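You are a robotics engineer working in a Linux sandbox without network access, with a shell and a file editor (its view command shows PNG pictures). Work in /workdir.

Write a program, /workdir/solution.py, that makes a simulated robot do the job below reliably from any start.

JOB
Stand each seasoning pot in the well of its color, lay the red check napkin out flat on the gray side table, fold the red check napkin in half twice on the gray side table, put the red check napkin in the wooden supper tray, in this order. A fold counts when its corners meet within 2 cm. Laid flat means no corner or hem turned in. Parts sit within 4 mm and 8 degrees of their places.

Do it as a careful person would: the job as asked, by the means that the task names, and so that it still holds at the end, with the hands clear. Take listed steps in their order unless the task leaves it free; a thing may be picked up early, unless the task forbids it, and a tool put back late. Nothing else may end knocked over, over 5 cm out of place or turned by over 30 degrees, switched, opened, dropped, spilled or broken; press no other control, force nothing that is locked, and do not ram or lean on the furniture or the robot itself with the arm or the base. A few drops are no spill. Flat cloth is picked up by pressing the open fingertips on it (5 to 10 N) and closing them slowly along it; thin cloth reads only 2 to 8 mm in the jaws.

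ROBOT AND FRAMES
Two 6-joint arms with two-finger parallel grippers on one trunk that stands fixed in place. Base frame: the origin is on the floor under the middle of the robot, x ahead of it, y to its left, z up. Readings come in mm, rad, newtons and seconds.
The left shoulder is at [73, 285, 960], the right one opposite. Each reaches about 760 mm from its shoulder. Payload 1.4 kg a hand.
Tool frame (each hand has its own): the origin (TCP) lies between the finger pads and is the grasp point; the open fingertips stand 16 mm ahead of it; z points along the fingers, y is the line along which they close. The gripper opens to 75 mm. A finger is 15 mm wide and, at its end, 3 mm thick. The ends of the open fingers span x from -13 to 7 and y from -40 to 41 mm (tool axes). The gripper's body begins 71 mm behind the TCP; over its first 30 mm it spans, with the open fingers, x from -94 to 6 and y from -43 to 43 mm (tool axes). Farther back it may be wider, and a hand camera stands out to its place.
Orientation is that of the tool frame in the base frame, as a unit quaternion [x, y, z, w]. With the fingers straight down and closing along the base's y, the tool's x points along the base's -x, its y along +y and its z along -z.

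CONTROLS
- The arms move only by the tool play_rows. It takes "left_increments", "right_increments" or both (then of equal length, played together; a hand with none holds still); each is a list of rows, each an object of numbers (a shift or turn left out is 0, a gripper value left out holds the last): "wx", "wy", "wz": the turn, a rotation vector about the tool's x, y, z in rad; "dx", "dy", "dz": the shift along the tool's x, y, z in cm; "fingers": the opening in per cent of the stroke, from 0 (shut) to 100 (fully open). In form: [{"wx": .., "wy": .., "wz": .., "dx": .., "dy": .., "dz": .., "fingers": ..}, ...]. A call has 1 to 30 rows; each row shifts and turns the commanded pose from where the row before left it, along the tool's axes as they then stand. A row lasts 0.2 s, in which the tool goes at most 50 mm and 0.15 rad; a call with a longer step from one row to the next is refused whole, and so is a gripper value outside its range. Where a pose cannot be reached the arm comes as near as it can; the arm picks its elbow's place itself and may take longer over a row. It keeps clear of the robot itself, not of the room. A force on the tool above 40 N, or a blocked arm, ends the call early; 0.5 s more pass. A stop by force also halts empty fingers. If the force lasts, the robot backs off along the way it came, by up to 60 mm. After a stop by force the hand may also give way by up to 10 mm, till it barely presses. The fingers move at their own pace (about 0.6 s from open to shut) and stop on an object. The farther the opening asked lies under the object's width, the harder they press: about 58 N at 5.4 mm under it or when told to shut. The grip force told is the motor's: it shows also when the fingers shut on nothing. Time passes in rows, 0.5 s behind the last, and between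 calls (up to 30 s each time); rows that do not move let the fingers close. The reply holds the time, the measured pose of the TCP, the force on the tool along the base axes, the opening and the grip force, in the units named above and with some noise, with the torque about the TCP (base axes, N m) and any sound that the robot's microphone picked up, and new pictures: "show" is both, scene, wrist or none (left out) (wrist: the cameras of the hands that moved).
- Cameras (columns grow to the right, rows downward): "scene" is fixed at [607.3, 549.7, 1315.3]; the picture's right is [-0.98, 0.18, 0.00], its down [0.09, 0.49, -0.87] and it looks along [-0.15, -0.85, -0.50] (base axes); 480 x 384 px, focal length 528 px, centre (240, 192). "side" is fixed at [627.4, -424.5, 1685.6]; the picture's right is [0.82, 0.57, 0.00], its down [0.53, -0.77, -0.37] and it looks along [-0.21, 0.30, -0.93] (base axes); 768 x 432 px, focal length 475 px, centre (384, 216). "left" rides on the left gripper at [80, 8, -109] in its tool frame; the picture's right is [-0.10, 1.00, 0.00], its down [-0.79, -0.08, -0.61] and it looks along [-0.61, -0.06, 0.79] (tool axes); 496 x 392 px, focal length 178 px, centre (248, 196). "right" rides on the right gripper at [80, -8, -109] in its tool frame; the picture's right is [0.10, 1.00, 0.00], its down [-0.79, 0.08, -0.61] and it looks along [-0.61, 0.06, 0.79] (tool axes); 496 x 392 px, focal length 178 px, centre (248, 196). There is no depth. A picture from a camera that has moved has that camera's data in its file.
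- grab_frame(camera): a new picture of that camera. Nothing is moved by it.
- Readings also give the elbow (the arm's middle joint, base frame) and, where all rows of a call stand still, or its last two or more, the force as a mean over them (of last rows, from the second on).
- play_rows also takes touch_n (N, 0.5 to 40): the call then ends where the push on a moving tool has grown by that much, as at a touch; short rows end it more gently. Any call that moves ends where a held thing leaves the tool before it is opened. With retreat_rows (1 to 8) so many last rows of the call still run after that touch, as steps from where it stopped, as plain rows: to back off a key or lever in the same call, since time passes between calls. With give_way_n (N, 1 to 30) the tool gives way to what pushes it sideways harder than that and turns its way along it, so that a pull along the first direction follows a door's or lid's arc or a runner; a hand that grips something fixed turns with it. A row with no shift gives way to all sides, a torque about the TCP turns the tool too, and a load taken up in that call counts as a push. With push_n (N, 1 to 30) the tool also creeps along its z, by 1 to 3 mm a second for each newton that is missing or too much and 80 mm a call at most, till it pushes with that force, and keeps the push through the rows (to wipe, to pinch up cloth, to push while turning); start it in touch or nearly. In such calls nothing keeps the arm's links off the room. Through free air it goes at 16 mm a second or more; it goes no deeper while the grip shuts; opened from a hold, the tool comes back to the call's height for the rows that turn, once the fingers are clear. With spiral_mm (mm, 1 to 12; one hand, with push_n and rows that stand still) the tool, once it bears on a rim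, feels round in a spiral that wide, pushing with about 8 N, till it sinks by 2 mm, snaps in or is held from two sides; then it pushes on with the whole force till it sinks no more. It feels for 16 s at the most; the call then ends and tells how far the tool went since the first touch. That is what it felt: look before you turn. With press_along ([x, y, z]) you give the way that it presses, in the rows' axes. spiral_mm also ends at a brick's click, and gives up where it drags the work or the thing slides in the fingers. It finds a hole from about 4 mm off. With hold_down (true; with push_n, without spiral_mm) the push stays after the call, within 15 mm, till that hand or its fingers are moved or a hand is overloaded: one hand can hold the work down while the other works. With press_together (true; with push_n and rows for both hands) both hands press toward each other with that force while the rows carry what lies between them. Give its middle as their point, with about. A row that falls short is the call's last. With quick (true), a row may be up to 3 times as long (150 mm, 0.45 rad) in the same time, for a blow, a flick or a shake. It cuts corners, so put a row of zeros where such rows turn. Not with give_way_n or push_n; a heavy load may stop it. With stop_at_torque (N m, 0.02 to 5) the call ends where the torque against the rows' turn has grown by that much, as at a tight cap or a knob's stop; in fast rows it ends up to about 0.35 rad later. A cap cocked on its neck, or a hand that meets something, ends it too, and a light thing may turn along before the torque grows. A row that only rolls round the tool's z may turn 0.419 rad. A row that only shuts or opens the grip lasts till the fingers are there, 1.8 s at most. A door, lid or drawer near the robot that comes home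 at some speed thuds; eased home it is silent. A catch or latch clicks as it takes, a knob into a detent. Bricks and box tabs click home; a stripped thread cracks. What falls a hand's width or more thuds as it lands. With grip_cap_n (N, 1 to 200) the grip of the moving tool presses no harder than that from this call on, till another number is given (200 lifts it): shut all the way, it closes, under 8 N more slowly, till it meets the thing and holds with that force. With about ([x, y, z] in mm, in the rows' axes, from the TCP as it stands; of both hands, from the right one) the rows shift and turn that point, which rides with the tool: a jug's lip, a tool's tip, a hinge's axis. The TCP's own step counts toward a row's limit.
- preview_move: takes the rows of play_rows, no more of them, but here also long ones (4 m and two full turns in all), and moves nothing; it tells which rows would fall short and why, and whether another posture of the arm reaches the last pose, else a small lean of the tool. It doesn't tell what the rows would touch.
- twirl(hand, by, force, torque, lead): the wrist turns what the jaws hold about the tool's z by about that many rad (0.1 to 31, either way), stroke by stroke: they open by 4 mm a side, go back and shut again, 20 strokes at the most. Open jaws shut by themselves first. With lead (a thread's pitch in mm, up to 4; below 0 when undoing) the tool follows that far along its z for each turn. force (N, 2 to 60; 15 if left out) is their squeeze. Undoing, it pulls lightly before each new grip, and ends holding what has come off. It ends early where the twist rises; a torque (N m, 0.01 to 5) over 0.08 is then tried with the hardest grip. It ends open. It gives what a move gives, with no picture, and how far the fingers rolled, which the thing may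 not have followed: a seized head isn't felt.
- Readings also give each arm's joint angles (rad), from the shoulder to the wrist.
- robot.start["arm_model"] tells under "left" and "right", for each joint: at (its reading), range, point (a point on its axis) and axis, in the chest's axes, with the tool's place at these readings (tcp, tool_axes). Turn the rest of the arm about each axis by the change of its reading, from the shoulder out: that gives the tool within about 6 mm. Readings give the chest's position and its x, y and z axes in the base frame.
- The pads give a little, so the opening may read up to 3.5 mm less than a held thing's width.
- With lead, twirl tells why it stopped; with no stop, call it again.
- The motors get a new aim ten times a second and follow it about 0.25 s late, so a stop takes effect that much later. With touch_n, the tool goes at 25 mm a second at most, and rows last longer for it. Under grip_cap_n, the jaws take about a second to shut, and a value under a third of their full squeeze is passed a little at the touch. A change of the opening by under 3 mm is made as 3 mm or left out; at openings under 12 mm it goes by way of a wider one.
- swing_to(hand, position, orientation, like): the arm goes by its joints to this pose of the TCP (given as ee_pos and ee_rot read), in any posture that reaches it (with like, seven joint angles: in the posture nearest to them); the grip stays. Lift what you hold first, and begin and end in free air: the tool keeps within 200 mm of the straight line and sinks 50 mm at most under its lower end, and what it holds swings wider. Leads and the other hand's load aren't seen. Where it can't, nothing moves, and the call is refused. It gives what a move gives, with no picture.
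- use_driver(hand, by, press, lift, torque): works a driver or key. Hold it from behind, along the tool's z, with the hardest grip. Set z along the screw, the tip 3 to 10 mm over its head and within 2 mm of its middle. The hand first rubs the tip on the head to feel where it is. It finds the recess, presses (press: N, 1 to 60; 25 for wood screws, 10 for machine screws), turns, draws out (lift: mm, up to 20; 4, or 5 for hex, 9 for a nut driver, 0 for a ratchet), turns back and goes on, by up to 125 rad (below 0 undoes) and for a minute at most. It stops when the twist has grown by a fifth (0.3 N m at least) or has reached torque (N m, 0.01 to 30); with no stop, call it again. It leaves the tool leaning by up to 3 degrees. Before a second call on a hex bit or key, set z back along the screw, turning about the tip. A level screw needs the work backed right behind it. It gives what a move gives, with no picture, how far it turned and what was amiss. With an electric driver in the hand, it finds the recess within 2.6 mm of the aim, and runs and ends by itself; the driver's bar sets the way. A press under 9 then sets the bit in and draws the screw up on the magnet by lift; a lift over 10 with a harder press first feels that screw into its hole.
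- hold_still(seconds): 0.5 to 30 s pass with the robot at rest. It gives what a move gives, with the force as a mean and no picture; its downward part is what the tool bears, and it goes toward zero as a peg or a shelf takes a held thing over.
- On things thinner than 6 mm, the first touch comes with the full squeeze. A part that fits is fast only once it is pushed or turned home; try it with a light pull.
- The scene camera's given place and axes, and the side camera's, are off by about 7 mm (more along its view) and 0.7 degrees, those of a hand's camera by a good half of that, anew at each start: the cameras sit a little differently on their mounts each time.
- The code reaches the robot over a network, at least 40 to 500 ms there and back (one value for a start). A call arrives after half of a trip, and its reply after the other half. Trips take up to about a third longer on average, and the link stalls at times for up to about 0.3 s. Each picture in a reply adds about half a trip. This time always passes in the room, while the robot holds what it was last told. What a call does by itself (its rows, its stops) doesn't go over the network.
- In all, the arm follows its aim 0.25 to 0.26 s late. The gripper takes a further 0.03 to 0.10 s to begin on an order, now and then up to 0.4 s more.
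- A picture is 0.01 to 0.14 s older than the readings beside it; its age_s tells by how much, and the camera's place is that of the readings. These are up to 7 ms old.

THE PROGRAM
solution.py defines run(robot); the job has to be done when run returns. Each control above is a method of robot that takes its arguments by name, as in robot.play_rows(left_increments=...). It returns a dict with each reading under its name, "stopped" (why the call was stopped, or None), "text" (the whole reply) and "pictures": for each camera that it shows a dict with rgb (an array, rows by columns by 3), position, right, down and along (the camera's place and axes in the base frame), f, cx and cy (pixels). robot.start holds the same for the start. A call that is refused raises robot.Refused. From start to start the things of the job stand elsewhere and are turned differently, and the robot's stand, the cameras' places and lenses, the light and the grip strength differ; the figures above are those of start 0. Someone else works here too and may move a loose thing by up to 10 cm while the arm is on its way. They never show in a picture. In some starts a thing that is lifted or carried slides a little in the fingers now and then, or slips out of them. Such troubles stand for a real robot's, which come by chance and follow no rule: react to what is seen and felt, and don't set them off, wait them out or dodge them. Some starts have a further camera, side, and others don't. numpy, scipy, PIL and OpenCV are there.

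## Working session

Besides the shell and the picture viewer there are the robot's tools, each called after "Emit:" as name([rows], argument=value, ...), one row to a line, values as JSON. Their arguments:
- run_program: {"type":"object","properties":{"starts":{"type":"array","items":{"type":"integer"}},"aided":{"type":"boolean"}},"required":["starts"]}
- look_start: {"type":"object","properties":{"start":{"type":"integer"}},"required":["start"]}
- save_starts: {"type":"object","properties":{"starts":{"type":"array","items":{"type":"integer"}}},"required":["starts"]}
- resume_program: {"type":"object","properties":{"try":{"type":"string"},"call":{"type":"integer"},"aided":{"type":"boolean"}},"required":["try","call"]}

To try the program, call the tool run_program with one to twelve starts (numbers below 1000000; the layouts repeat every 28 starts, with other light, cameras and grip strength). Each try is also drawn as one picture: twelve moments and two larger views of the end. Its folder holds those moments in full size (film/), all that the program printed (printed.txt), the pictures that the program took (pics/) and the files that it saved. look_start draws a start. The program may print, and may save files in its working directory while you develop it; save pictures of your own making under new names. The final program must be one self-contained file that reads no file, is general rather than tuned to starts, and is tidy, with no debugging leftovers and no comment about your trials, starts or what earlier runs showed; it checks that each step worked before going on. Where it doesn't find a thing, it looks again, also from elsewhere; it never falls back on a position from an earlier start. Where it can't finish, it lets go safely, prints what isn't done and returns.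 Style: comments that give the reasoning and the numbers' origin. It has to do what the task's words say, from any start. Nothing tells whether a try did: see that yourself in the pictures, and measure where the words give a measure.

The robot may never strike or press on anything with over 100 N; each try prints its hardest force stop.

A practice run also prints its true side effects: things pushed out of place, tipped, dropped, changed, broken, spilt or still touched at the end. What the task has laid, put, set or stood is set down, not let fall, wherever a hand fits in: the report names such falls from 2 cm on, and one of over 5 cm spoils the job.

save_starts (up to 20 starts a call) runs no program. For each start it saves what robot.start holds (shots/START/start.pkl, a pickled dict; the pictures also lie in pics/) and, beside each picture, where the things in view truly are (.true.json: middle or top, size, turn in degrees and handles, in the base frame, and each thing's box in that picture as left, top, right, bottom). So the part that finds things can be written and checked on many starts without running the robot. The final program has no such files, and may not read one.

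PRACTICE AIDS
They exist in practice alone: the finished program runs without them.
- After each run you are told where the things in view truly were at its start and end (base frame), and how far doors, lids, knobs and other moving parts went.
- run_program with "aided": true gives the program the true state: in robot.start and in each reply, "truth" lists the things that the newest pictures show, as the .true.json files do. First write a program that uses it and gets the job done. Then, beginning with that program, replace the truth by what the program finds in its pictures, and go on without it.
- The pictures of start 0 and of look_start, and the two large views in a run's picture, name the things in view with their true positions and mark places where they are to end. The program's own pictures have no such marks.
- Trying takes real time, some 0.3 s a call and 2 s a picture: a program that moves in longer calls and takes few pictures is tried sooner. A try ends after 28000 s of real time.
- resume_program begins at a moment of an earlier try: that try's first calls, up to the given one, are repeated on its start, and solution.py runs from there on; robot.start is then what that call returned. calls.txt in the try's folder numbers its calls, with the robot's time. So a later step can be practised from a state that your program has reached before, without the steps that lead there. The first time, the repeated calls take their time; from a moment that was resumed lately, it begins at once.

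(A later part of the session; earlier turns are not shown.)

```bash
cd /workdir; cat src/60_clothsight.py src/70_clothmoves.py
```

```text
# ---------------------------------------------------------- seeing the napkin
CHECK, CHECKS = 14.8, 20   # the napkin has 20 by 20 checks: red where two stripes cross, pink on one, white on none


def disc(pixels):
    return cv2.getStructuringElement(cv2.MORPH_ELLIPSE, (pixels, pixels))


class Sight:
    """A level region seen from above, each point in the view that looks down on it most steeply."""

    def __init__(self, views, low, high, z):
        # The two hands' views disagree by some mm, so only those of the last hand are joined.
        planes = [Map(view, low, high, z, 1.5) for view in views if view.name == views[-1].name]
        self.plane, self.xy = planes[0], planes[0].xy
        merit = np.array([cv2.erode(plane.seen, disc(5)) / (1 + (plane.lean(self.xy) ** 2).sum(2)) for plane in planes])
        best = merit.argmax(0)[None, ..., None]
        self.rgb = np.take_along_axis(np.array([plane.rgb for plane in planes]), best, 0)[0]
        self.seen = (merit.max(0) > 0).astype(np.float32)
        u, v = chroma(cv2.GaussianBlur(self.rgb, (0, 0), 0.7))
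        # Red has u near 1.3, and pink a third of that; both less in a glaring light. Wood is yellower.
        tinted = (u > 0.22) & (v < 0.28) & (self.seen > 0)
        red = np.percentile(u[tinted], 80) if tinted.any() else 1.3
        tinted = (u > np.clip(0.19 * red, 0.13, 0.22)) & (v < 0.28) & (self.seen > 0)
        closed = cv2.morphologyEx(np.pad(tinted, 20).astype(np.uint8), cv2.MORPH_CLOSE, disc(19))[20:-20, 20:-20]
        self.reddish = cv2.morphologyEx(closed, cv2.MORPH_OPEN, disc(5))
        count, labels, stats, _ = cv2.connectedComponentsWithStats(self.reddish)
        self.cloth = (labels == 1 + stats[1:, 4].argmax() if count > 1 else labels > 0).astype(np.float32)
        self.points = self.xy[self.cloth > 0]
        self.share = len(self.points) * (1.5 / CHECK / CHECKS) ** 2   # of the open napkin's area
        # The number of stripes at each point.
        red = np.percentile(u[self.cloth > 0], 88) if self.share else 1.3
        self.stripes = (np.interp(u / red, [0.06, 0.33, 0.9], [0, 1, 2]) * tinted.any() * (v < 0.35) * self.seen).astype(np.float32)
        places, reds = junctions(self)
        self.patches, self.checked = patches(self, places, reds), len(places) > 20   # a heap has 50 junctions; reddish wood has up to 5
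        # Raised cloth is displaced differently in each view, which breaks the checks where two of them meet.
        self.parts = [Sight([view], low, high, z) for view in views if len(views) > 1]

    def read(self, layer, xy):
        return self.plane.read(layer, np.asarray(xy)[..., :2])

    def reach(self, point, direction):
        """How far the napkin goes on from this point."""
        return (self.read(self.cloth, point[:2] + np.arange(0, 250, 0.5)[:, None] * unit(direction[:2])) > 0.5).sum() / 2

    def shift_in(self, view, point, guess=np.zeros(3), most=13):
        """How far the cloth round `point` lies from here in another view, and how badly the two match.
        The pattern repeats after two checks, so only at a corner can it be sought more than one check from the `guess`."""
        near = Sight([view], point + guess - 60, point + guess + 60, self.plane.z)
        weight = near.seen * np.exp(-0.5 * ((near.xy - (point + guess)[:2]) ** 2).sum(2) / 25 ** 2)
        shifts = guess[:2] + np.mgrid[-most:most + 1, -most:most + 1].reshape(2, -1).T
        misfit = np.array([(weight * (near.stripes - self.read(self.stripes, near.xy - shift)) ** 2).sum()
                           for shift in shifts]) / (weight.sum() + 1e-6)
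        return at(shifts[misfit < misfit.min() + 0.01].mean(0), 0), misfit.min()

    def outline(self, point, along, out):
        """Points of the napkin's outline from `point` on, 5 mm apart, until it turns off by 35 degrees."""
        offsets = [0.0] * 5
        for s in range(5, 300, 5):
            across = offsets[-1] + np.arange(-12, 13)
            inside = self.read(self.cloth, point + s * along + across[:, None] * out) > 0.5
            offset = across[0] + inside.sum()
            if not inside[:3].all() or inside[-3:].any() or abs(offset - offsets[-5]) > 17:
                break
            offsets.append(offset)
        return point + 5 * np.arange(len(offsets) - 4)[:, None] * along + np.array(offsets[4:])[:, None] * out


def align(views, low, high, z):
    """Shift each view so that flat cloth in it goes on from the view before it. A step of 5 mm would break the checks."""
    for before, view in zip(views, views[1:]):
        a, b = Sight([before], low, high, z), Sight([view], low, high, z)
        shared = a.xy[a.cloth * b.cloth > 0]
        if len(shared) > 3000:
            seam = shared[np.argsort(abs(np.linalg.norm(a.plane.lean(shared), axis=1) - np.linalg.norm(b.plane.lean(shared), axis=1)))[:1500]]
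            shift, misfit = a.shift_in(view, at(seam.mean(0), z))
            LOG('   align', shift[:2], round(misfit, 2))
            if misfit < 0.1:
                view.camera = (view.camera[0] - shift,) + view.camera[1:]


def junctions(sight):
    """Places where a red, a white and two pink checks meet, and the direction to the red one."""
    step = sight.plane.step
    grid = np.mgrid[-7:8, -7:8].transpose(1, 2, 0) * step
    window = (np.linalg.norm(grid, axis=2) < 10.6).astype(np.float32)
    window /= window.sum()
    level = sight.stripes - 1
    angles = np.arange(0, 360, 10)
    misfit = []
    for angle in angles:
        pattern = np.tanh(grid @ rot_z(np.radians(angle - 45))[:2, :2] / 2.5).mean(2).astype(np.float32)
        misfit.append((window * pattern ** 2).sum() - 2 * cv2.filter2D(level, -1, window * pattern))
    misfit = np.array(misfit) + cv2.filter2D(level ** 2, -1, window)
    least = misfit.min(0)
    i, j = np.nonzero((least < 0.14) & (least == cv2.erode(least, disc(11))))
    # Places and directions between the samples come from weighted means round each minimum.
    weight = np.exp(-misfit / 0.03).astype(np.float32)
    sums = [cv2.blur(layer, (5, 5))[i, j] for layer in
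            (weight.sum(0), weight.sum(0)[..., None] * sight.xy, np.tensordot(weight, circle(36), (0, 0)))]
    places, reds = sums[1] / sums[0][:, None], unit(sums[2])
    # At a hem the table passes for a white check, but not for a pink one.
    across = 8 * reds[:, ::-1] * [-1, 1]
    true = np.minimum(sight.read(sight.stripes, places + across), sight.read(sight.stripes, places - across)) > 0.45
    return places[true], reds[true]


STEPS = np.array([[1, 0], [0, 1], [-1, 0], [0, -1]])


def linked(places, reds):
    """Which junctions are neighbours. Only the sides of whole checks count, so that a link
    does not jump from one layer of cloth to another that happens to lie alike."""
    way = places[None] - places[:, None]
    along = unit(way)
    slant = (along * reds[:, None]).sum(2)
    mirrored = reds[:, None] - 2 * slant[..., None] * along   # a neighbour's red check is the mirror image
    links = ((abs(np.linalg.norm(way, axis=2) - CHECK) < 4.5) & (abs(abs(slant) - 0.69) < 0.23)
             & ((mirrored * reds[None]).sum(2) > 0.9))
    links = (links & links.T).astype(np.float32)
    diagonal = (links @ links == 2) & ~np.eye(len(places), dtype=bool)
    return (links > 0) & (diagonal.astype(np.float32) @ links > 0)


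class Patch:
    """A piece of the napkin whose checks can be followed without a break. `nodes` holds, for each
    junction's column and row, its place and the directions of rising columns and rows there.
    `hems` holds, for each of the STEPS, the junctions in the last line before a hem."""

    def __init__(self, sight, places, reds, links, seed, taken):
        self.nodes = {}
        queue = [((0, 0), seed)]
        for index, k in queue:
            if index not in self.nodes and not taken[k]:
                axes = rot_z(np.radians(bearing(reds[k]) - bearing((-1.0) ** np.array(index))))[:2, :2].T
                self.nodes[index], taken[k] = (places[k], axes), True
                queue += [(tuple(index + STEPS[(STEPS @ axes @ (places[j] - places[k])).argmax()]), j)
                          for j in np.flatnonzero(links[k])]
        self.hems = []
        for out in STEPS:
            last = [index for index in self.nodes if tuple(index + out) not in self.nodes
                    and abs(self.hem_depth(sight, index, out) - CHECK) < 4.5]
            lines = [out @ index for index in last]
            self.hems.append([index for index in last if out @ index == max(lines, key=lines.count)])

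    def lines(self):
        """For each of the STEPS, how many of them lead to the last line of junctions."""
        return np.array([out @ hem[0] if hem else max(out @ index for index in self.nodes)
                         for out, hem in zip(STEPS, self.hems)])

    def frame(self, heading):
        """The middle's column and row, and the step that leads towards `heading`."""
        lines = self.lines()
        middle = (lines[:2] - lines[2:]) / 2
        return middle, STEPS[(STEPS @ self.around(middle, 5)[1] @ towards(heading)[:2]).argmax()]

    def steps_across(self, step):
        """The number of steps from the first line of junctions to the last one."""
        return self.lines()[STEPS @ step != 0].sum()

    def around(self, index, reach=2.0):
        """The place at this column and row, which need not be whole, and the steps to the next ones."""
        offsets = np.array(list(self.nodes)) - index
        weight = 1 / (1 + ((offsets / reach) ** 2).sum(1, keepdims=True)) ** 2
        places = np.array([place for place, _ in self.nodes.values()])
        fit = np.linalg.lstsq(weight * np.c_[np.ones(len(offsets)), offsets], weight * places, rcond=None)[0]
        return fit[0], fit[1:]

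    def shows(self, sight, index, out):
        """Whether there is cloth at this column and row, unlike the table farther `out`. Of all checks the pink
        ones differ least from the table, by 0.22, and the table differs from itself by up to 0.12."""
        point, steps = self.around(index)
        grid = np.mgrid[-1:2:2, -1:2:2].reshape(2, -1).T * 0.75
        here, beyond = (np.log(1 + sight.read(sight.rgb, p + grid).mean(0)) for p in (point, point + 18 * unit(out @ steps)))
        return np.linalg.norm(here - beyond) > 0.16

    def hem_depth(self, sight, index, out):
        """How far beyond a junction, in the grid's direction `out`, the checks end on the bare table; or 0."""
        place, axes = self.nodes[index]
        red = (-1.0) ** np.array(index)   # towards the stripes
        along = (red * (out == 0)) @ axes
        depths = np.arange(3, 28.0)
        lines = place + depths[:, None, None] * (out @ axes) + CHECK / 2 * np.array([[-1], [0.7], [1], [1.3]]) * along
        stripes = sight.read(sight.stripes, lines)
        plain, striped, level = stripes[:, 0], stripes[:, 1:].mean(1), 1 + (red @ out > 0)
        if (sight.read(sight.seen, lines).min() < 0.9 or max(striped[-7:].mean(), plain[-7:].mean()) > 0.25
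                or abs(striped[:7].mean() - level) > 0.5 or abs(plain[:7].mean() - level + 1) > 0.45):
            return 0
        return depths[3] + (striped[3:] > 0.4 * striped[2:7].mean()).sum() - 0.5


def patches(sight, places, reds):
    """All patches, the largest first."""
    links = linked(places, reds)
    taken = ~links.any(1)
    found = [Patch(sight, places, reds, links, seed, taken) for seed in np.argsort(-links.sum(1)) if not taken[seed]]
    return sorted(found, key=lambda patch: -len(patch.nodes))


def lies_flat(sight):
    """All checks have to show, the outermost ones too: a corner or hem that is turned in leaves bare table there.
    A single one away from the corners may be lost in a shadow."""
    patch = sight.patches[0] if sight.patches else None
    if not patch or len(patch.nodes) < 345 or any(patch.steps_across(step) != CHECKS - 2 for step in STEPS[:2]):
        return False
    middle, half = patch.frame(0)[0], (CHECKS - 1) / 2
    missing = [s for out, along in zip(STEPS, np.roll(STEPS, 1, 0)) for s in np.linspace(-half, half, CHECKS)
               if not patch.shows(sight, middle + half * out + s * along, out)]
    return len(missing) < 2 and all(abs(s) < half - 1 for s in missing)


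def count_folds(sight):
    """How often the napkin is folded in half, as its upper layer and its area tell; None if it lies in any other way.
    There is room for two lines of junctions to be lost in a crease or over the table's edge."""
    if not sight.patches:
        return None
    patch = sight.patches[0]
    sides = sorted(patch.steps_across(step) + 2 for step in STEPS[:2])
    for folds, due in enumerate(([20, 20], [10, 20], [10, 10])):
        if (abs(np.subtract(sides, due)).max() <= 2 and len(patch.nodes) > 0.78 * np.prod(np.subtract(sides, 1))
                and 0.87 < sight.share * 2 ** folds < 1.1 + 0.1 * folds):
            return folds
    return None


def side_facing(sight, heading):
    """The direction of the upper layer's side that faces about towards `heading`."""
    middle, step = sight.patches[0].frame(heading)
    return unit(at(step @ sight.patches[0].around(middle, 3)[1], 0))


# ------------------------------------------------------------- handling cloth
TABLE_FRONT = -258.0      # in the room's frame, as are all places below
TIP = np.array([6.0, 0, 16])   # the end of the fingers' edge that touches first when the hand leans
CLOTH_Z = TABLE_Z + 3
# The orientations a hand may take, as heading, lean and tilt in the frame of the cloth it holds.
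# The ridge that a pinch raises runs along that frame's x at the headings 0 and 180.
ANGLE_GRID = np.mgrid[-180:180:15, 4:69:8, -45:46:15].reshape(3, -1).T
TURNS = np.array([aim(heading, lean) @ rot_x(np.radians(tilt)) for heading, lean, tilt in ANGLE_GRID])
HOVER = 80.0   # over the cloth, where a hand is clear of any heap
PINCH_OPENING = 44.0
BARRED = 1e4   # the cost of what cannot be done


def degrees_between(A, B):
    """The angles between all orientations of one stack and all of another."""
    return np.degrees(np.arccos(np.clip((A.reshape(-1, 9) @ B.reshape(-1, 9).T - 1) / 2, -1, 1)))


def tip(rig, hand):
    p, R = rig.tool(hand)
    return p + R @ TIP


def tip_pose(point, R):
    return point - R @ TIP, R


class Station:
    """A point on the way of one or both hands: where their fingertips are, how the cloth between
    the fingers is turned, and how much it matters that they don't twist it. The hands in `strokes` bear
    on the table, and need room along a straight stroke from there: upwards for a pinch, which takes
    both fingertips, or sideways for smoothing, which takes the one that goes ahead."""

    def __init__(self, tips, frame, care=1.0, strokes=()):
        self.tips, self.frame, self.care, self.strokes = tips, frame, care, dict(strokes)

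    def choices(self, rig, hand, opening, margin):
        """The orientations that the arm reaches and that have room, their costs, and the arm's balls."""
        stroke, across = self.strokes.get(hand, np.zeros(3)), TURNS[:, :, 1] @ self.frame.T
        if stroke[2]:
            k = np.flatnonzero((ANGLE_GRID[:, 2] == 0) & (ANGLE_GRID[:, 1] > 10))
        else:
            k, opening = np.flatnonzero((across @ stroke) * across[:, 2] < 1), 25
        points = [self.tips[hand] + s * self.strokes[hand] for s in (1, 0.5) if hand in self.strokes] + [self.tips[hand]]
        for point in points:
            p, R = tip_pose(point, self.frame @ TURNS[k])
            q = posture(hand, p - rig.cal.shift(hand, R), R)[0] - rig.cal.joint_error(hand, HOME_JOINTS)
            slack = np.minimum(q - JOINT_MIN, JOINT_MAX - q).min(1)
            reached = slack > 0.06 + margin / 150
            k, slack = k[reached], slack[reached]
        poses = [tip_pose(point, self.frame @ TURNS[k]) for point in points]
        gap = np.min([np.minimum(rig.clearance(hand, pose, opening), over_work(rig, hand_points(hand, pose, opening)))
                      for pose in poses], 0)
        twist, _, tilt = np.degrees(np.arcsin(TURNS[k, :, 1].T.clip(-1, 1)))
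        lean = (ANGLE_GRID[k, 1] - 12) / 30
        cost = self.care * ((twist / 20) ** 2 + (tilt / 35) ** 2) + lean ** 2 + 5 * ramp(slack, 0.35, 0.08) + 4 * ramp(gap, 16, 4)
        balls = np.concatenate([arm_balls(hand, pose) for pose in poses[::-1]], -2)
        return poses[0][1][gap > 4], cost[gap > 4], balls[gap > 4]


def over_work(rig, points):
    """The least gap between a hand's points and the tray's walls or, but for the fingers, the table."""
    u, v, z = np.moveaxis(within(rig.cal.tray, points), -1, 0)
    outside = np.maximum(abs(u) - TRAY_HALF[0], abs(v) - TRAY_HALF[1])
    inside = np.minimum(BAY_HALF[0] - abs(u - BAY[0]), BAY_HALF[1] - abs(v))
    over_table = np.maximum(z - CLOTH_Z, TABLE_FRONT - u)[..., FINGER_POINTS:]
    return np.minimum(np.max([outside, inside, z - TRAY_RIM_Z], 0).min(-1), over_table.min(-1))


def plan_way(rig, stations, opening, held=False, margin=0):
    """The cost and each hand's poses at all stations; None if there is no such way.
    With `held`, the way goes on from the hands' present orientations.

    Each hand's cheapest chain of orientations is found by dynamic programming. The hands take
    turns at it, each keeping clear of the other's last chain."""
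    choices = {}
    for i in np.argsort([not station.strokes for station in stations], kind="stable"):
        for hand in stations[i].tips:
            choices[hand, i] = stations[i].choices(rig, hand, opening, margin)
            if not len(choices[hand, i][0]):
                return None
    hands, chosen, costs = list(stations[-1].tips), {}, {}
    for hand in hands * len(hands):
        total, before, faced, back = np.zeros(1), rig.goal(hand)[1][None] if held else None, None, {}
        for i in [i for i, station in enumerate(stations) if hand in station.tips]:
            R, cost, balls = choices[hand, i]
            other = OTHER[hand], i
            if other in choices:
                # At first the other hand is only known to need room round its fingertips.
                theirs = choices[other][2]
                gap = gap_between(balls, theirs[chosen[other]] if other in chosen else theirs[0, :1] + [0, 0, 30, 15]) - margin
                cost = cost + 2 * ramp(gap, 15, 0) + np.maximum(-gap, 0) + BARRED * (gap < -6)
            turn = np.zeros((1, len(R))) if before is None else degrees_between(before, R)
            # A hand that is turned by half a turn looks as good as before, but it has wrung the cloth.
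            facing = R[:, :, 1] @ stations[i].frame[:, 1] > 0
            wrung = before is not None and facing != (faced if back else before[:, :, 1] @ stations[i].frame[:, 1] > 0)[:, None]
            ways = total[:, None] + (turn / 25) ** 2 + BARRED * (turn > 55) + 500 * stations[i].care * wrung
            back[i], total, before, faced = ways.argmin(0), ways.min(0) + cost, R, facing
        k, costs[hand] = total.argmin(), total.min()
        for i in reversed(back):
            chosen[hand, i], k = k, back[i][k]
    if max(costs.values()) > BARRED:
        return None
    return sum(costs.values()), [{hand: tip_pose(point, choices[hand, i][0][chosen[hand, i]])
                                  for hand, point in station.tips.items()} for i, station in enumerate(stations)]


def taking(tips, frame, care):
    """The stations for pinching these points, one hand after the other. The hand that holds already may lean aside."""
    stations, holding = [], {}
    for hand, point in tips.items():
        stations.append(Station({**holding, hand: point}, frame, 2 * care, {hand: HOVER * UP}))
        holding[hand] = point + 10 * UP
    return stations


def paths(way):
    return {hand: [poses[hand] for poses in way] for hand in way[0]}


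def held_way(rig, stations, opening):
    """A way on from here for what the hands hold, which the robot itself agrees with; or None."""
    for margin in (0, 12, 24):
        plan = plan_way(rig, stations, opening, True, margin)
        if plan and rig.allows(paths(plan[1])):
            return plan[1]
    return None


def follow(rig, way, step=20):
    """Go through these poses. If the cloth slips from one hand, the other still has to set it down."""
    while way:
        stopped = rig.move(paths(way), step=step)
        if not stopped:
            return
        if "left the tool" not in stopped:
            raise Trouble(stopped)
        far = [sum(np.linalg.norm(rig.tool(hand)[0] - poses[hand][0]) for hand in poses) for poses in way]
        way = way[min(np.argmin(far) + 1, len(way) - 1):]


def press_way(hand, point, R):
    """Leaning fingers skid outwards under a push straight down; a push that leans back as much doesn't."""
    out = outward(hand, point)
    return unit(-UP - sum(d * np.tan(share * np.arcsin(R[:, 2] @ d)) for d, share in ((out, 0.8), (np.cross(UP, out), 0.4))))


def press_cloth(rig, hands, rows, newtons, **options):
    """Play the same rows with these hands while they press on the table. Returns why they stopped early, or None."""
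    turns = [rig.tool(hand)[1] for hand in hands]
    ways = [press_way(hand, tip(rig, hand), R) for hand, R in zip(hands, turns)]
    return rig.play({hand: rows for hand in hands}, push_n=-newtons * np.mean(ways, 0)[2],
                    press_along=unit(sum(way @ R for way, R in zip(ways, turns))).tolist(), **options)


def holds_cloth(rig, hand):
    return 0.4 < rig.opening(hand) < 15   # empty fingers read 0, one thickness about 1


def touch(rig, hand, point, R, opening, newtons):
    """From above, press the open fingertips on this point of the cloth."""
    way = press_way(hand, point, R)
    near = tip_pose(point + 5 * way / way[2], R)
    rig.go({hand: [(near[0] + 25 * UP, R)]}, opening=opening)
    rig.go({hand: [near]}, step=12)
    rig.settle(hand, near, 1.5)
    press_cloth(rig, [hand], [{}] * 5, newtons)
    # The soft wrist comes to rest askew, and a finger that bears harder would drag the cloth from under the other.
    tilts = []
    for _ in range(4):
        now = rig.tool(hand)[1]
        tilt = now[2, 1] - R[2, 1]
        tilts.append(np.degrees(tilt))
        if abs(tilt) < np.radians(0.25):
            break
        turn = -tilt * np.cross(now[:, 1], UP) @ now
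        press_cloth(rig, [hand], [dict(zip(("wx", "wy", "wz"), turn.clip(-0.08, 0.08))), {}], newtons, about=TIP.tolist())
    LOG('   pressed', hand, within(rig.room, point)[:2], ANGLES(R), tip(rig, hand) - point, 'tilts', np.array(tilts), rig.reading[hand + '_moment'])


def shut(rig, hands, stride, newtons=None, still=0):
    """Shut the fingers by `stride` mm a row, pressing on the table if `newtons` is given. With `still`, the finger on that
    side of the tool's y stays in its place. Cloth that buckles may pass for a thing that has left them, which ends the call."""
    for _ in range(4):
        start = min(max(rig.opening(hand) for hand in hands), 75)
        count = 1 + int(start / stride)
        rows = [{"fingers": mm / 0.75, "dy": still * start / count / 20} for mm in np.linspace(start, 0, count + 1)[1:]]
        if not (press_cloth(rig, hands, rows, newtons) if newtons else rig.play({hand: rows for hand in hands})):
            return


def pinch(rig, hand, point, R, inward):
    """Press the fingertips on the cloth, shut them and lift a little. True if they hold it.
    The second attempt is firmer, and is made `inward` of the first."""
    for again in (0, 1):
        touch(rig, hand, point + again * inward, R, PINCH_OPENING + 6 * again, 6 + 3 * again)
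        shut(rig, [hand], 12, 6 + 3 * again)
        rig.move({hand: [tip_pose(tip(rig, hand) + 8 * UP, R)]}, step=10)
        LOG('   pinched', tip(rig, hand) - point, 'w', rig.opening(hand), 't', rig.reading['t'])
        if holds_cloth(rig, hand):
            return True
    return False


def take(rig, way, sight=None, inward=np.zeros(3)):
    """Pinch the cloth as planned by `taking`. With the `sight` that the plan rests on, each hand first looks
    from close by where its point really is. Returns the points taken; if one hand fails, both
    let go, and it returns None."""
    hands = list(way[-1])
    turns = {hand: poses[hand][1] for hand, poses in zip(hands, way)}
    points = {hand: poses[hand][0] + poses[hand][1] @ TIP for hand, poses in zip(hands, way)}
    for hand in hands[::-1] if sight else ():
        rig.travel(hand, tip_pose(points[hand] + HOVER * UP, turns[hand]), opening=PINCH_OPENING)
        shift, misfit = sight.shift_in(rig.look(hand), points[hand])
        LOG('   close', hand, shift[:2], round(misfit, 2))
        if misfit < 0.2:   # flat cloth matches to 0.05; what stands up does not match at all
            points[hand] = points[hand] + shift
        if hand != hands[0]:
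            rig.park(hand)
    for i, hand in enumerate(hands):
        if i:
            follow(rig, [{hands[0]: tip_pose(points[hands[0]] + 10 * UP, way[1][hands[0]][1])}])
        rig.travel(hand, tip_pose(points[hand] + HOVER * UP, turns[hand]), opening=PINCH_OPENING)
        if not (rig.allows({hand: [tip_pose(points[hand], turns[hand])]}) and pinch(rig, hand, points[hand], turns[hand], inward)):
            let_go(rig, hands[i::-1])
            return None
    return points


def let_go(rig, hands, opening=36):
    rig.grip({hand: opening for hand in hands})
    withdraw(rig, hands, 65)


def unpinch(rig, hand, stroke):
    """Press, ease the grip and slide along `stroke`, which draws the pinch's ridge flat."""
    press_cloth(rig, [hand], [{}] * 4, 5)
    slide = dict(zip(("dx", "dy", "dz"), stroke @ rig.tool(hand)[1] / 120))
    press_cloth(rig, [hand], [{"fingers": 14 / 0.75}] + 12 * [slide], 4)


def withdraw(rig, hands, opening=None):
    """Draw the fingers back along themselves, and up. On the way up they may open further, to shed cloth that clings."""
    for hand in hands:
        p, R = rig.tool(hand)
        wide = max(opening or 0, rig.opening(hand))
        ways = [[(first, R), (at(first - back * outward(hand, p), max(first[2], 835)), R)]
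                for first in (p - 25 * R[:, 2] + 10 * UP, p + 30 * UP) for back in (0, 25, 60, -25)]
        way = max(ways, key=lambda way: min(min(rig.slack(hand, pose), rig.clearance(hand, pose, wide) / 30, 0.1) for pose in way))
        rig.go({hand: way[:1]}, step=20)
        rig.go({hand: way[1:]}, step=15, opening=opening and min(wide, 75))


def footprint(rig, sight):
    """Points of the table that have cloth on them. What stands up also hides the table behind it,
    but another piece of table in each view."""
    solid = np.all([(part.reddish > 0) | (part.seen < 1) for part in [sight] + sight.parts], 0)
    return on_table(rig, sight.xy[solid & (sight.cloth > 0)])


def ahead(rig):
    return rot_z(rig.room[2])[:, 0]


def on_table(rig, points):
    return points[within(rig.room, np.c_[points, 0 * points[:, 0]])[:, 0] > TABLE_FRONT + 22]


def slide_way(rig, pins, centre, turn, goal):
    """The plan for sliding the napkin by these points, so that `centre` comes to `goal` and it turns by so many degrees."""
    line = bearing(pins["left"] - pins["right"])
    stations = [Station({hand: p + 70 * UP for hand, p in pins.items()}, rot_z(np.radians(line)), 0.5)]
    for s in np.linspace(0, 1, 5 + int(abs(turn) / 30)):
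        tips = {hand: centre + s * (goal - centre) + rot_z(np.radians(s * turn)) @ (p - centre) for hand, p in pins.items()}
        stray = max([0] + [TABLE_FRONT + 24 - within(rig.room, p)[0] for p in tips.values() if s])
        stations.append(Station({hand: p + stray * ahead(rig) for hand, p in tips.items()}, rot_z(np.radians(line + s * turn)), 0.5))
    return plan_way(rig, stations, 10)


def slide(rig, way):
    """The cloth clings to two shut fingertips, and its layers to each other, better than to the table."""
    depth, (above, *way) = {}, way
    for hand, (p, R) in way[0].items():
        rig.travel(hand, above[hand], opening=0)
        rig.go({hand: [(p + 8 * UP, R)]}, step=12)
        rig.settle(hand, (p + 8 * UP, R), 1.5)
        press_cloth(rig, [hand], [{}] * 6, 4)
        depth[hand] = max(CLOTH_Z - tip(rig, hand)[2] + 5, 6.5)   # the arm's give makes a steady push of this
        rig.move({hand: [(p + 15 * UP, R)]}, step=10)
    LOG('   slide', [(within(rig.room, p + R @ TIP)[:2].round().tolist(), ANGLES(R)) for p, R in way[0].values()], depth)
    follow(rig, [{hand: (p - depth[hand] * UP, R) for hand, (p, R) in poses.items()} for poses in way], step=8)
    # The soft arms lag behind under the table's friction.
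    for _ in range(2):
        follow(rig, [{hand: (rig.goal(hand)[0] + at(p - rig.tool(hand)[0], 0), R) for hand, (p, R) in way[-1].items()}], step=5)
    LOG('   lag', [(way[-1][hand][0] - rig.tool(hand)[0]) for hand in SIDE])
    withdraw(rig, SIDE)
    return True


def cheapest(plans):
    plans = [plan for plan in plans if plan]
    LOG('   plans', [round(plan[0]) for plan in plans])
    return min(plans, key=lambda plan: plan[0])[1] if plans else None
```

```bash
cd /workdir; cat src/72_scoop.py src/80_fold.py src/85_napkin.py
```

```text
# ------------------------------------------------- taking a hem by its faces
# A pinch leaves a ridge and a curled corner. But a hem that has been slid over the table's edge
# can be taken by its faces, and stays as smooth as it was.
OVERHANG = 18.0          # a longer end droops too steeply
INSET = 22.0              # of the fingers from the corners
SCOOP_OPENING = 73.0
COMB = 36.0              # the hem is 20 mm deep in the fingers, and has to come out at their tips
NEAREST_EDGE = 212.0      # base x. The robot keeps the open fingers that far from its trunk, and 2 mm more per degree of tilt.


def abreast(rig, points, tilt, care, combs=False):
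    """A station for a hem that runs along the table's edge, with the fingers tilted towards the robot."""
    return Station(points, rot_z(rig.room[2]) @ rot_y(np.radians(tilt)) @ rot_z(np.pi / 2), care,
                   {hand: 0.8 * COMB * ahead(rig) for hand in points if combs})


def carrying(rig, origins, way, exact=False):
    """Stations along a way of (x, height, tilt), which counts from each hand's origin on the table. The tilt matters most down there."""
    return [abreast(rig, {hand: at(p, CLOTH_Z + z) + x * ahead(rig) for hand, p in origins.items()}, tilt,
                    2 + (18 if exact else 4) * ramp(z, 60, 20), exact and z < 8) for x, z, tilt in way]


def on_line(rig, points, x):
    return {hand: place(rig.room, [x, within(rig.room, p)[1], CLOTH_Z]) for hand, p in points.items()}


def comb_out(rig):
    """Let go of a hem that stands up in the fingers. They comb it forward as they leave, or it might fall back."""
    rig.grip({hand: 14 for hand in SIDE})
    for far in (COMB, 0.75 * COMB, 0.5 * COMB):
        poses = {hand: (rig.goal(hand)[0] + far * ahead(rig) + 8 * UP, rig.goal(hand)[1]) for hand in SIDE}
        if all(rig.slack(hand, pose) > 0 and rig.clearance(hand, pose, 14) > 0 for hand, pose in poses.items()):
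            follow(rig, [poses], step=7)
            LOG('   combed', far)
            break
    withdraw(rig, SIDE, 65)


class Scoop:
    """A way of getting under these edges: with the fingers at this tilt, which `push` the end back before they shut."""

    def __init__(self, rig, edges, tilt, push, onward):
        self.rig, self.edges, self.tilt, self.push = rig, edges, tilt, push
        # The outer fingertip goes under the drooping end, as far as the inner one can stay over the table.
        self.low = -min(30, 0.88 * SCOOP_OPENING * np.sin(np.radians(-tilt)))
        self.last = 21 + push - max(tilt + 28, 0) / 4
        ends = [abreast(rig, {hand: self.point(hand, *end) for hand in SIDE}, tilt, 3000) for end in ((-4, self.low), (17 + push, 3, 0))]
        self.cost, self.way = plan_way(rig, ends + onward(rig, edges, push), 40) or (BARRED, None)

    def point(self, hand, x, z, opening=SCOOP_OPENING):
        """The point between the fingertips when the outer one is at this x and z from the cloth's edge."""
        tilt = np.radians(-self.tilt)
        return self.edges[hand] + rot_z(self.rig.room[2]) @ [x + opening / 2 * np.cos(tilt), 0, z + opening / 2 * np.sin(tilt)]

    def pose(self, hand, *place):
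        return tip_pose(self.point(hand, *place), self.way[0][hand][1])

    def descent(self, hand):
        return [self.pose(hand, *place) for place in ((-5, 30), (-7, 8), (-7, max(self.low, -8)), (3, self.low))]

    def ascent(self, hand, face):
        """Up the table's `face`, and only then in. The end clings to the finger, and would be turned under if that came in low."""
        return [self.pose(hand, min(face - gap, most), max(z, self.low))
                for gap, most, z in ((5, 14, self.low), (4, 14, -10), (3, 18, 2))] + [self.pose(hand, self.last, 5)]


class Sheet:
    """The upper layer of the open or once folded napkin, when it lies lengthwise to the robot."""

    def __init__(self, rig, sight):
        self.sight, self.patch = sight, sight.patches[0]
        (self.middle, self.left), (_, self.ahead) = self.patch.frame(90), self.patch.frame(0)
        self.half_width = self.patch.steps_across(self.left) / 2 + 1
        self.insets = dict.fromkeys(SIDE, INSET)
        # Lines of junctions may be lost at either end. On the table the near end shows how far the cloth goes on.
        # Over the edge it droops out of sight, and is taken to overhang as it should, or more if nothing is lost at the far end.
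        steps = self.patch.steps_across(self.ahead)
        (first, way), (last, _) = (self.patch.around(self.middle + sign * steps / 2 * self.ahead) for sign in (-1, 1))
        way, inside = self.ahead @ way, within(rig.room, at(first, 0))[0] - TABLE_FRONT
        beyond = sight.reach(first, -way) if inside > 25 else inside + OVERHANG + 10 * (sight.reach(last, way) < 21)
        lost = np.clip(round(beyond / CHECK - 1), 0, max(CHECKS - 2 - steps, 0))
        self.middle = self.middle + (CHECKS / 2 - steps / 2 - 1 - lost) * self.ahead

    def abreast(self, depth):
        """A point for each hand, this deep in from the near end."""
        return {hand: at(self.patch.around(self.middle + (depth / CHECK - CHECKS / 2) * self.ahead
                                           + sign * (self.half_width - self.insets[hand] / CHECK) * self.left)[0], CLOTH_Z)
                for hand, sign in SIDE.items()}


class Scooping:
    """Taking the end of a `piece` of napkin with both hands, or first sliding it to where that can be done.
    The piece tells its points by `abreast`, the stations that follow by `onward`, and goes on by `carry`."""

    def __init__(self, rig, piece, least=0.0):
        self.rig, self.piece, self.edges = rig, piece, piece.abreast(0)
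        self.least = least   # what the left hand has to read when it holds the end
        self.sliding = self.scooping = None
        # Where the end has to lie. A table that is close to the trunk leaves room for little overhang.
        self.x = max(TABLE_FRONT - OVERHANG, NEAREST_EDGE - rig.room[0])

    def plan_scoop(self, edges, ask=False):
        """The steepest scoop that has room, or None. From close by, the robot can be asked about its trunk."""
        rig = self.rig
        for tilt, push in ((-36, 0), (-28, 0), (-25, 0), (-21, 0), (-21, 10), (-15, 12), (-12, 20), (-5, 20)):
            if min(p[0] for p in edges.values()) > NEAREST_EDGE - 2 * tilt - 14 - 8 * ask:
                scoop = Scoop(rig, edges, tilt, push, self.piece.onward)
                if scoop.cost < 400 and (not ask or rig.allows({hand: scoop.descent(hand) for hand in SIDE}, 1.5)):
                    scoop.cost += 3 * (max(tilt + 28, 0) + push)
                    return scoop
        return None

    def pins(self, depths):
        """Points at one of these depths behind the edges by which the napkin can be slid, or None."""
        sight, chord = self.piece.sight, unit(self.edges["left"] - self.edges["right"])
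        inner, pins = cv2.erode(sight.cloth, disc(13)), {}
        for hand, sign in SIDE.items():
            points = [self.piece.abreast(depth)[hand] - sign * more * chord for depth in depths for more in (0, 15, 30)]
            pins[hand] = next((p for p in points if sight.read(inner, p[None])[0] > 0.5 and len(on_table(self.rig, p[None, :2]))), None)
        return None if any(pin is None for pin in pins.values()) else pins

    def plan_return(self):
        """The way that draws the end back onto the table, which also straightens it. Cloth can be pulled, but not pushed."""
        middle = sum(self.edges.values()) / 2
        pins = filter(None, (self.pins(depths) for depths in ((240, 200, 160, 120, 80), (160, 120, 80))))
        return cheapest(slide_way(self.rig, points, middle, 0, middle + 45 * ahead(self.rig)) for points in pins)

    def plan(self):
        """Plan the next step, and return its cost."""
        rig, edges = self.rig, self.edges
        short = [within(rig.room, p)[0] - self.x for p in edges.values()]
        if -10 < min(short) and max(short) < 7:
            self.scooping = self.plan_scoop(edges)
            if self.scooping:
                return self.scooping.cost / 3
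        if min(short) < 12:   # so short a slide would only take up the slack
            self.sliding = self.plan_return()
            return 140 if self.sliding else BARRED
        chord, pins, best = edges["left"] - edges["right"], self.pins((60, 80, 45)), BARRED
        width, turn = np.linalg.norm(chord), wrap(bearing(ahead(rig)) + 90 - bearing(chord))
        if abs(turn) > 55 or not pins:
            return BARRED
        for y in (313, 335, 352) if width > 180 else (300, 340, 380):
            goals = {hand: place(rig.room, [self.x, y + sign * width / 2, CLOTH_Z]) for hand, sign in SIDE.items()}
            sliding = slide_way(rig, pins, sum(edges.values()) / 2, turn, sum(goals.values()) / 2)
            scooping = sliding and self.plan_scoop(goals)
            cost = sliding[0] + scooping.cost + 0.7 * abs(y - 313) if scooping else BARRED
            if cost < best:
                best, self.sliding = cost, sliding[1]
        return best / 3 + 80 + 0.6 * abs(turn) if self.sliding else BARRED

    def scoop(self):
        """Pass the outer fingers under the overhanging end, lift it on them and shut. True if both hands hold it."""
        rig, edges, error = self.rig, {}, {}
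        for hand, edge in self.edges.items():
            rig.travel(hand, self.scooping.pose(hand, -2, 50), opening=SCOOP_OPENING)
            shift, misfit = self.piece.sight.shift_in(rig.look(hand), edge + 45 * ahead(rig))
            LOG('   close', hand, shift[:2], round(misfit, 2))
            # The slanting view misjudges the shift along the edge.
            edges[hand] = edge + (misfit < 0.25) * (shift @ ahead(rig)) * ahead(rig)
        scoop = self.scooping = self.plan_scoop(edges, ask=True)
        if not scoop:
            LOG('OP noroom')
            return False
        LOG('   tilt', scoop.tilt, scoop.push, round(scoop.cost))
        rig.go({hand: scoop.descent(hand) for hand in SIDE}, step=10)
        for hand in SIDE:
            rig.settle(hand, scoop.descent(hand)[-1], 1.2)
            error[hand] = rig.goal(hand)[0] - scoop.descent(hand)[-1][0]
        DEBUG_SYM(rig, 'low')
        # What the close look found is the hand's own error, and holds for the table's edge as well.
        rig.move({hand: [(p + error[hand], R) for p, R in scoop.ascent(hand, TABLE_FRONT - within(rig.room, edge)[0])]
                  for hand, edge in self.edges.items()}, step=5)
        if any(np.linalg.norm(rig.goal(hand)[0] - error[hand] - rig.tool(hand)[0]) > 8 for hand in SIDE):
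            LOG('OP caught')
            return False   # a finger has caught on the table's edge
        for opening in (45, 25, 10, 0):
            poses = {hand: scoop.pose(hand, scoop.last, 5, opening) for hand in SIDE}
            rig.move({hand: [(p + error[hand], R)] for hand, (p, R) in poses.items()}, step=5, opening=opening)
        shut(rig, SIDE, 5)
        DEBUG_SYM(rig, 'shut')
        return all(holds_cloth(rig, hand) for hand in SIDE) and rig.opening("left") > self.least

    def run(self):
        """False if the end could not be taken."""
        rig = self.rig
        LOG('OP', 'scoop' + type(self.piece).__name__ if self.scooping else 'slide', [within(rig.room, p)[:2].round().tolist() for p in self.edges.values()], self.scooping and (round(self.scooping.cost), (self.scooping.tilt, self.scooping.push), [ANGLES(R) for p, R in self.scooping.way[0].values()]))
        if not self.scooping:
            return slide(rig, self.sliding)
        way = self.scoop() and held_way(rig, self.piece.onward(rig, {hand: tip(rig, hand) for hand in SIDE}, self.scooping.push), 20)
        if not way:
            LOG('OP undo')
            let_go(rig, SIDE, max(30, rig.opening("left")))
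            rig.park_both()
            way = self.plan_return()
            if way:
                slide(rig, way)
            return False
        self.piece.carry(rig, way)
        comb_out(rig)
        return True


# --------------------------------------------------------- folding the napkin
# The ways of the fingertips (x, height, tilt of the fingers towards the robot). Going up, they draw the
# far end within reach. Going down, x counts from that end, and the last stretch is steep, so that
# the lower half is not dragged along.
FOLD_RISE = ((-256, 60, -15), (-260, 158, -5), (-232, 138, 0))
FOLD_DESCENT = ((-100, 88, 15), (-60, 52, 28), (-40, 26, 38), (-35, 6, 40))
FAR_END = -88.0
# In the second fold the inner layer has the shorter way round the crease, and gains 11 mm on the outer one.
# The first fold leaves that layer half of this behind, which is to its right.
FOLD_AIMS = {1: (3.0, -1.0), 2: (-5.0, 4.0)}
STRIP_MIDDLE, SQUARE_MIDDLE = (-112, 340), (-82, 317)


class Folding(Sheet):
    """A sheet whose near end is to be laid on its far one."""

    def onward(self, rig, points, push):
        return carrying(rig, on_line(rig, points, push), FOLD_RISE) + carrying(rig, on_line(rig, points, FAR_END), FOLD_DESCENT, True)

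    def far_end(self, rig):
        """Where each hand has to go to meet the far end. Each looks for itself, which cancels most of its errors."""
        ends, tips = self.abreast(CHECK * CHECKS), on_line(rig, {hand: tip(rig, hand) for hand in SIDE}, FAR_END)
        number, shifts = 1 if self.half_width > 7 else 2, {}
        for hand in SIDE if number == 1 else ["left"]:   # the second fold has all corners on the left
            shift, misfit = self.sight.shift_in(rig.look(hand), ends[hand], tips[hand] - ends[hand], 28)
            LOG('   far', hand, within(rig.room, ends[hand] + shift), misfit)
            if misfit < 0.2:
                shifts[hand] = shift
        ends = {hand: within(rig.room, end + shifts.get(hand, shifts.get(OTHER[hand], tips[hand] - end))) for hand, end in ends.items()}
        # The hands keep their distance, and take up the slack of 3 per cent that a hem has on the table.
        apart = {hand: sign * 1.03 * span(rig) / 2 for hand, sign in SIDE.items()}
        middle = np.mean([ends[hand][1] - apart[hand] for hand in shifts or SIDE])
        return {hand: place(rig.room, at(FOLD_AIMS[number], 0) + [ends[hand][0], middle + apart[hand], CLOTH_Z]) for hand in SIDE}

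    def carry(self, rig, way):
        """Carry the near end over to the far one."""
        follow(rig, way[:len(FOLD_RISE)], step=12)
        DEBUG_SYM(rig, 'apex')
        way = held_way(rig, carrying(rig, self.far_end(rig), FOLD_DESCENT, True), 20) or way[len(FOLD_RISE):]
        follow(rig, way[:-1], step=10)
        DEBUG_SYM(rig, 'over')
        errors = {hand: way[-2][hand][0] - rig.tool(hand)[0] for hand in SIDE}
        LOG('   errors', errors, [ANGLES(R) for p, R in way[-1].values()])
        follow(rig, [{hand: (p + errors[hand], R) for hand, (p, R) in way[-1].items()}], step=6)
        DEBUG_SYM(rig, 'down')


def fold(rig, sight, two_layers):
    """One step towards the next fold. False if it cannot be made. One layer reads 1.5 to 1.9 in the fingers, and two mostly more."""
    scooping = Scooping(rig, Folding(rig, sight), 1.95 * two_layers)
    return scooping.plan() < BARRED and scooping.run()


def swivel(rig, sight, lines, margin, turn, goal):
    """Slide the napkin by its ends in one of the directions `lines`. False if that is out of reach."""
    inner = on_table(rig, sight.xy[cv2.erode(sight.cloth, disc(int(margin * 4 / 3)), borderValue=0) > 0])
    pairs = [{hand: at(inner[(SIDE[hand] * inner @ towards(line)[:2]).argmax()], CLOTH_Z) for hand in SIDE}
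             for line in lines if len(inner)]
    way = cheapest(slide_way(rig, pins, at(sight.points.mean(0), CLOTH_Z), turn, place(rig.room, at(goal, CLOTH_Z))) for pins in pairs)
    return way and slide(rig, way)


def turn_strip(rig, sight):
    """Bring the once folded napkin's length in line with the table's depth, by its leading corners."""
    patch = sight.patches[0]
    middle, left = patch.frame(90)
    lengthwise = left if patch.steps_across(left) > 13 else -patch.frame(0)[1]
    line = bearing(lengthwise @ patch.around(middle, 5)[1]) % 360
    LOG('OP turn', round(line))
    return swivel(rig, sight, [line + 45, line + 25], 34, 180 + np.degrees(rig.room[2]) - line, STRIP_MIDDLE)


def turn_square(rig, sight, turn):
    """Turn the folded napkin under the open fingertips of one hand."""
    hand, centre, goal = "right", at(sight.points.mean(0), CLOTH_Z + 6), place(rig.room, at(SQUARE_MIDDLE, CLOTH_Z + 6))
    ways = [[tip_pose(centre + s * (goal - centre), aim(first + s * turn, lean)) for s in np.linspace(0, 1, 10)]
            for first in range(-150, 60, 10) for lean in (3, 10, 18)]
    way = max(ways, key=lambda way: min(min(rig.slack(hand, pose), rig.clearance(hand, pose) / 60, 0.4) for pose in way) + way[0][1][2, 2] * -1)
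    LOG('OP spin', turn, ANGLES(way[0][1]), min(rig.slack(hand, pose) for pose in way))
    rig.travel(hand, (way[0][0] + 70 * UP, way[0][1]), opening=72)
    touch(rig, hand, centre, way[0][1], 72, 5)
    sunk = way[0][0][2] - rig.tool(hand)[0][2] + 5
    rig.move({hand: [(way[0][0] + 12 * UP, way[0][1])]}, step=10)
    follow(rig, [{hand: (p - sunk * UP, R)} for p, R in way], step=9)
    withdraw(rig, [hand])
    return True


def to_tray(rig, sight, out, bite=35.0):
    """Take the folded napkin by the middle of its last crease, which faces `out`, and draw it over the rim into the tray.
    It stays low, so that its layers keep their hold on each other."""
    hand, opening, centre = "right", bite + 10, at(sight.points.mean(0), CLOTH_Z + 1)
    start = centre + (sight.reach(centre, out) - bite + opening / 2) * out
    (x, y, _), first = within(rig.cal.tray, start), bearing(out) - np.degrees(rig.cal.tray[2])
    # Each step has x, y, height, the way that the crease faces and the fingers' tilt.
    steps = [(x + 10, y - 10, 12, first, 12), (BAY[0] - 15, 230, 12, -45, 25), (BAY[0] + 8, 195, 15, -70, 25)]
    steps += [(BAY[0] + more, y, z, -90, tilt) for more, y, z, tilt in
              ((8, 165, 26, 25), (5, 135, 43, 25), (0, 70, 43, 25), (0, 0, 30, 25), (0, -45, 18, 18), (0, -56, 12, 18))]
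    stations = [Station({hand: place(rig.cal.tray, [x, y, CLOTH_Z + z])},
                        rot_z(np.radians(heading) + rig.cal.tray[2]) @ rot_y(np.radians(tilt)) @ rot_z(np.pi / 2), 5)
                for x, y, z, heading, tilt in steps]
    plan = plan_way(rig, [Station({hand: start}, rot_z(np.radians(bearing(out) + 90)), 100, {hand: 50 * UP})] + stations, opening)
    LOG('OP tray', x, y, first, plan and (round(plan[0]), [ANGLES(p[hand][1]) for p in plan[1]]))
    if not plan:
        return False
    R = plan[1][0][hand][1]
    rig.travel(hand, tip_pose(start + 70 * UP, R), opening=opening)
    touch(rig, hand, start, R, opening, 6)
    shut(rig, [hand], 8, 6, still=-np.sign(R[:, 1] @ out))   # the inner finger would draw the top layer along
    LOG('   w', rig.opening(hand))
    DEBUG_SYM(rig, 'pinched')
    taken = holds_cloth(rig, hand)
    if taken:
        follow(rig, plan[1][1:], step=12)
    DEBUG_SYM(rig, 'in')
    let_go(rig, [hand], 24)
    return taken


def survey_bay(rig):
    """The tray's large compartment, and the table up to a hand's width before it."""
    poses = [rig.vantage("right", place(rig.cal.tray, BAY + offset), 950, heading, 5) for offset, heading in (([0, 50, 0], 10), ([20, -20, 0], 0))]
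    rig.grip({"right": 75})
    views = [rig.look_from("right", pose) for pose in poses if pose]
    rig.park("right")
    return Sight(views, *(place(rig.cal.tray, BAY + corner) for corner in ([-112, -125, 0], [125, 190, 0])), TRAY_FLOOR_Z + 5)


def lies_in_bay(rig, sight):
    inside = abs(within(rig.cal.tray, np.c_[sight.points, 0 * sight.points[:, 0]]) - BAY)[:, :2] < BAY_HALF + 5
    return count_folds(sight) == 2 and inside.all(1).mean() > 0.97


# ------------------------------------------------------------------- the job
PATIENCE = 11       # steps without a new fold after which the napkin is spread afresh; a failed one counts twice
TIME_LIMIT = 5000   # s


class Napkin:
    """The napkin's way from the heap into the tray. Each step begins with a new look, which also checks the step before."""

    def __init__(self, rig):
        self.rig, self.spreader = rig, Spreader(rig)
        self.folds = None    # since it was last seen lying flat; None if it has to be spread
        self.steps = 0       # since `folds` last changed
        self.crease = None   # the bearing that the second crease should have

    def judge(self, sight):
        folds = count_folds(sight)
        if lies_flat(sight):
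            folds = 0
        elif self.folds is None or folds not in (self.folds, self.folds + 1):
            folds = None
        elif folds > self.folds and DEBUG_GAP(self.rig, folds):
            folds = None
        self.steps = self.steps + 1 if folds == self.folds else 0
        self.folds = folds if self.steps < PATIENCE else None
        if self.folds == 2:
            self.crease = bearing(side_facing(sight, self.crease if self.steps else 180))
        if count_folds(sight) and self.steps == 0:
            self.spreader = Spreader(self.rig)

    def step(self):
        """True once it lies folded in the tray."""
        rig = self.rig
        sight = survey_cloth(rig)
        DEBUG_STATE(rig, self, sight)
        if not sight.checked or sight.share < 0.08:
            sight = survey_bay(rig)
            DEBUG_STATE(rig, self, sight, 'bay')
            if self.folds == 2 and lies_in_bay(rig, sight):
                return True
            self.folds = None
            if not (sight.checked and fetch(rig, sight)):
                raise Trouble("the napkin is not to be seen, or out of reach")
            return False
        self.judge(sight)
        DEBUG_JUDGED(rig, self, sight)
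        if self.folds is None:
            self.spreader.step(sight)
        elif not self.advance(sight):
            self.steps += 1
            self.spreader.patience -= 2
            self.folds = self.folds or None   # a missed hem may have been turned in
        return False

    def advance(self, sight):
        """False if the next step could not be made."""
        rig, patch = self.rig, sight.patches[0]
        if self.folds < 2:
            lengthwise = patch.steps_across(patch.frame(0)[1]) > 13
            return fold(rig, sight, self.folds == 1 and self.steps < 4) if lengthwise else turn_strip(rig, sight)
        # The hand draws the napkin by its crease, so that has to face the tray.
        facing = wrap(self.crease - np.degrees(rig.cal.tray[2]))
        if -110 < facing < -32 and self.steps != 5:
            return to_tray(rig, sight, towards(self.crease))
        self.crease += 0.65 * wrap(-45 - facing)   # it follows the hand by 40 to 90 per cent
        return turn_square(rig, sight, wrap(-45 - facing))


def stow_napkin(rig):
    napkin, troubles = Napkin(rig), 0
    while rig.reading["t"] < TIME_LIMIT and troubles < 5 and not DEBUG_LATE(napkin):
        try:
            if napkin.step():
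                return
            troubles = max(troubles - 0.5, 0)
        except Trouble as trouble:
            DEBUG_TROUBLE(trouble)
            troubles += 1
            napkin.steps += 1
            set_down(rig)
    raise Trouble("the napkin is not " + {None: "laid flat", 0: "folded", 1: "folded twice", 2: "in the tray"}[napkin.folds])
```

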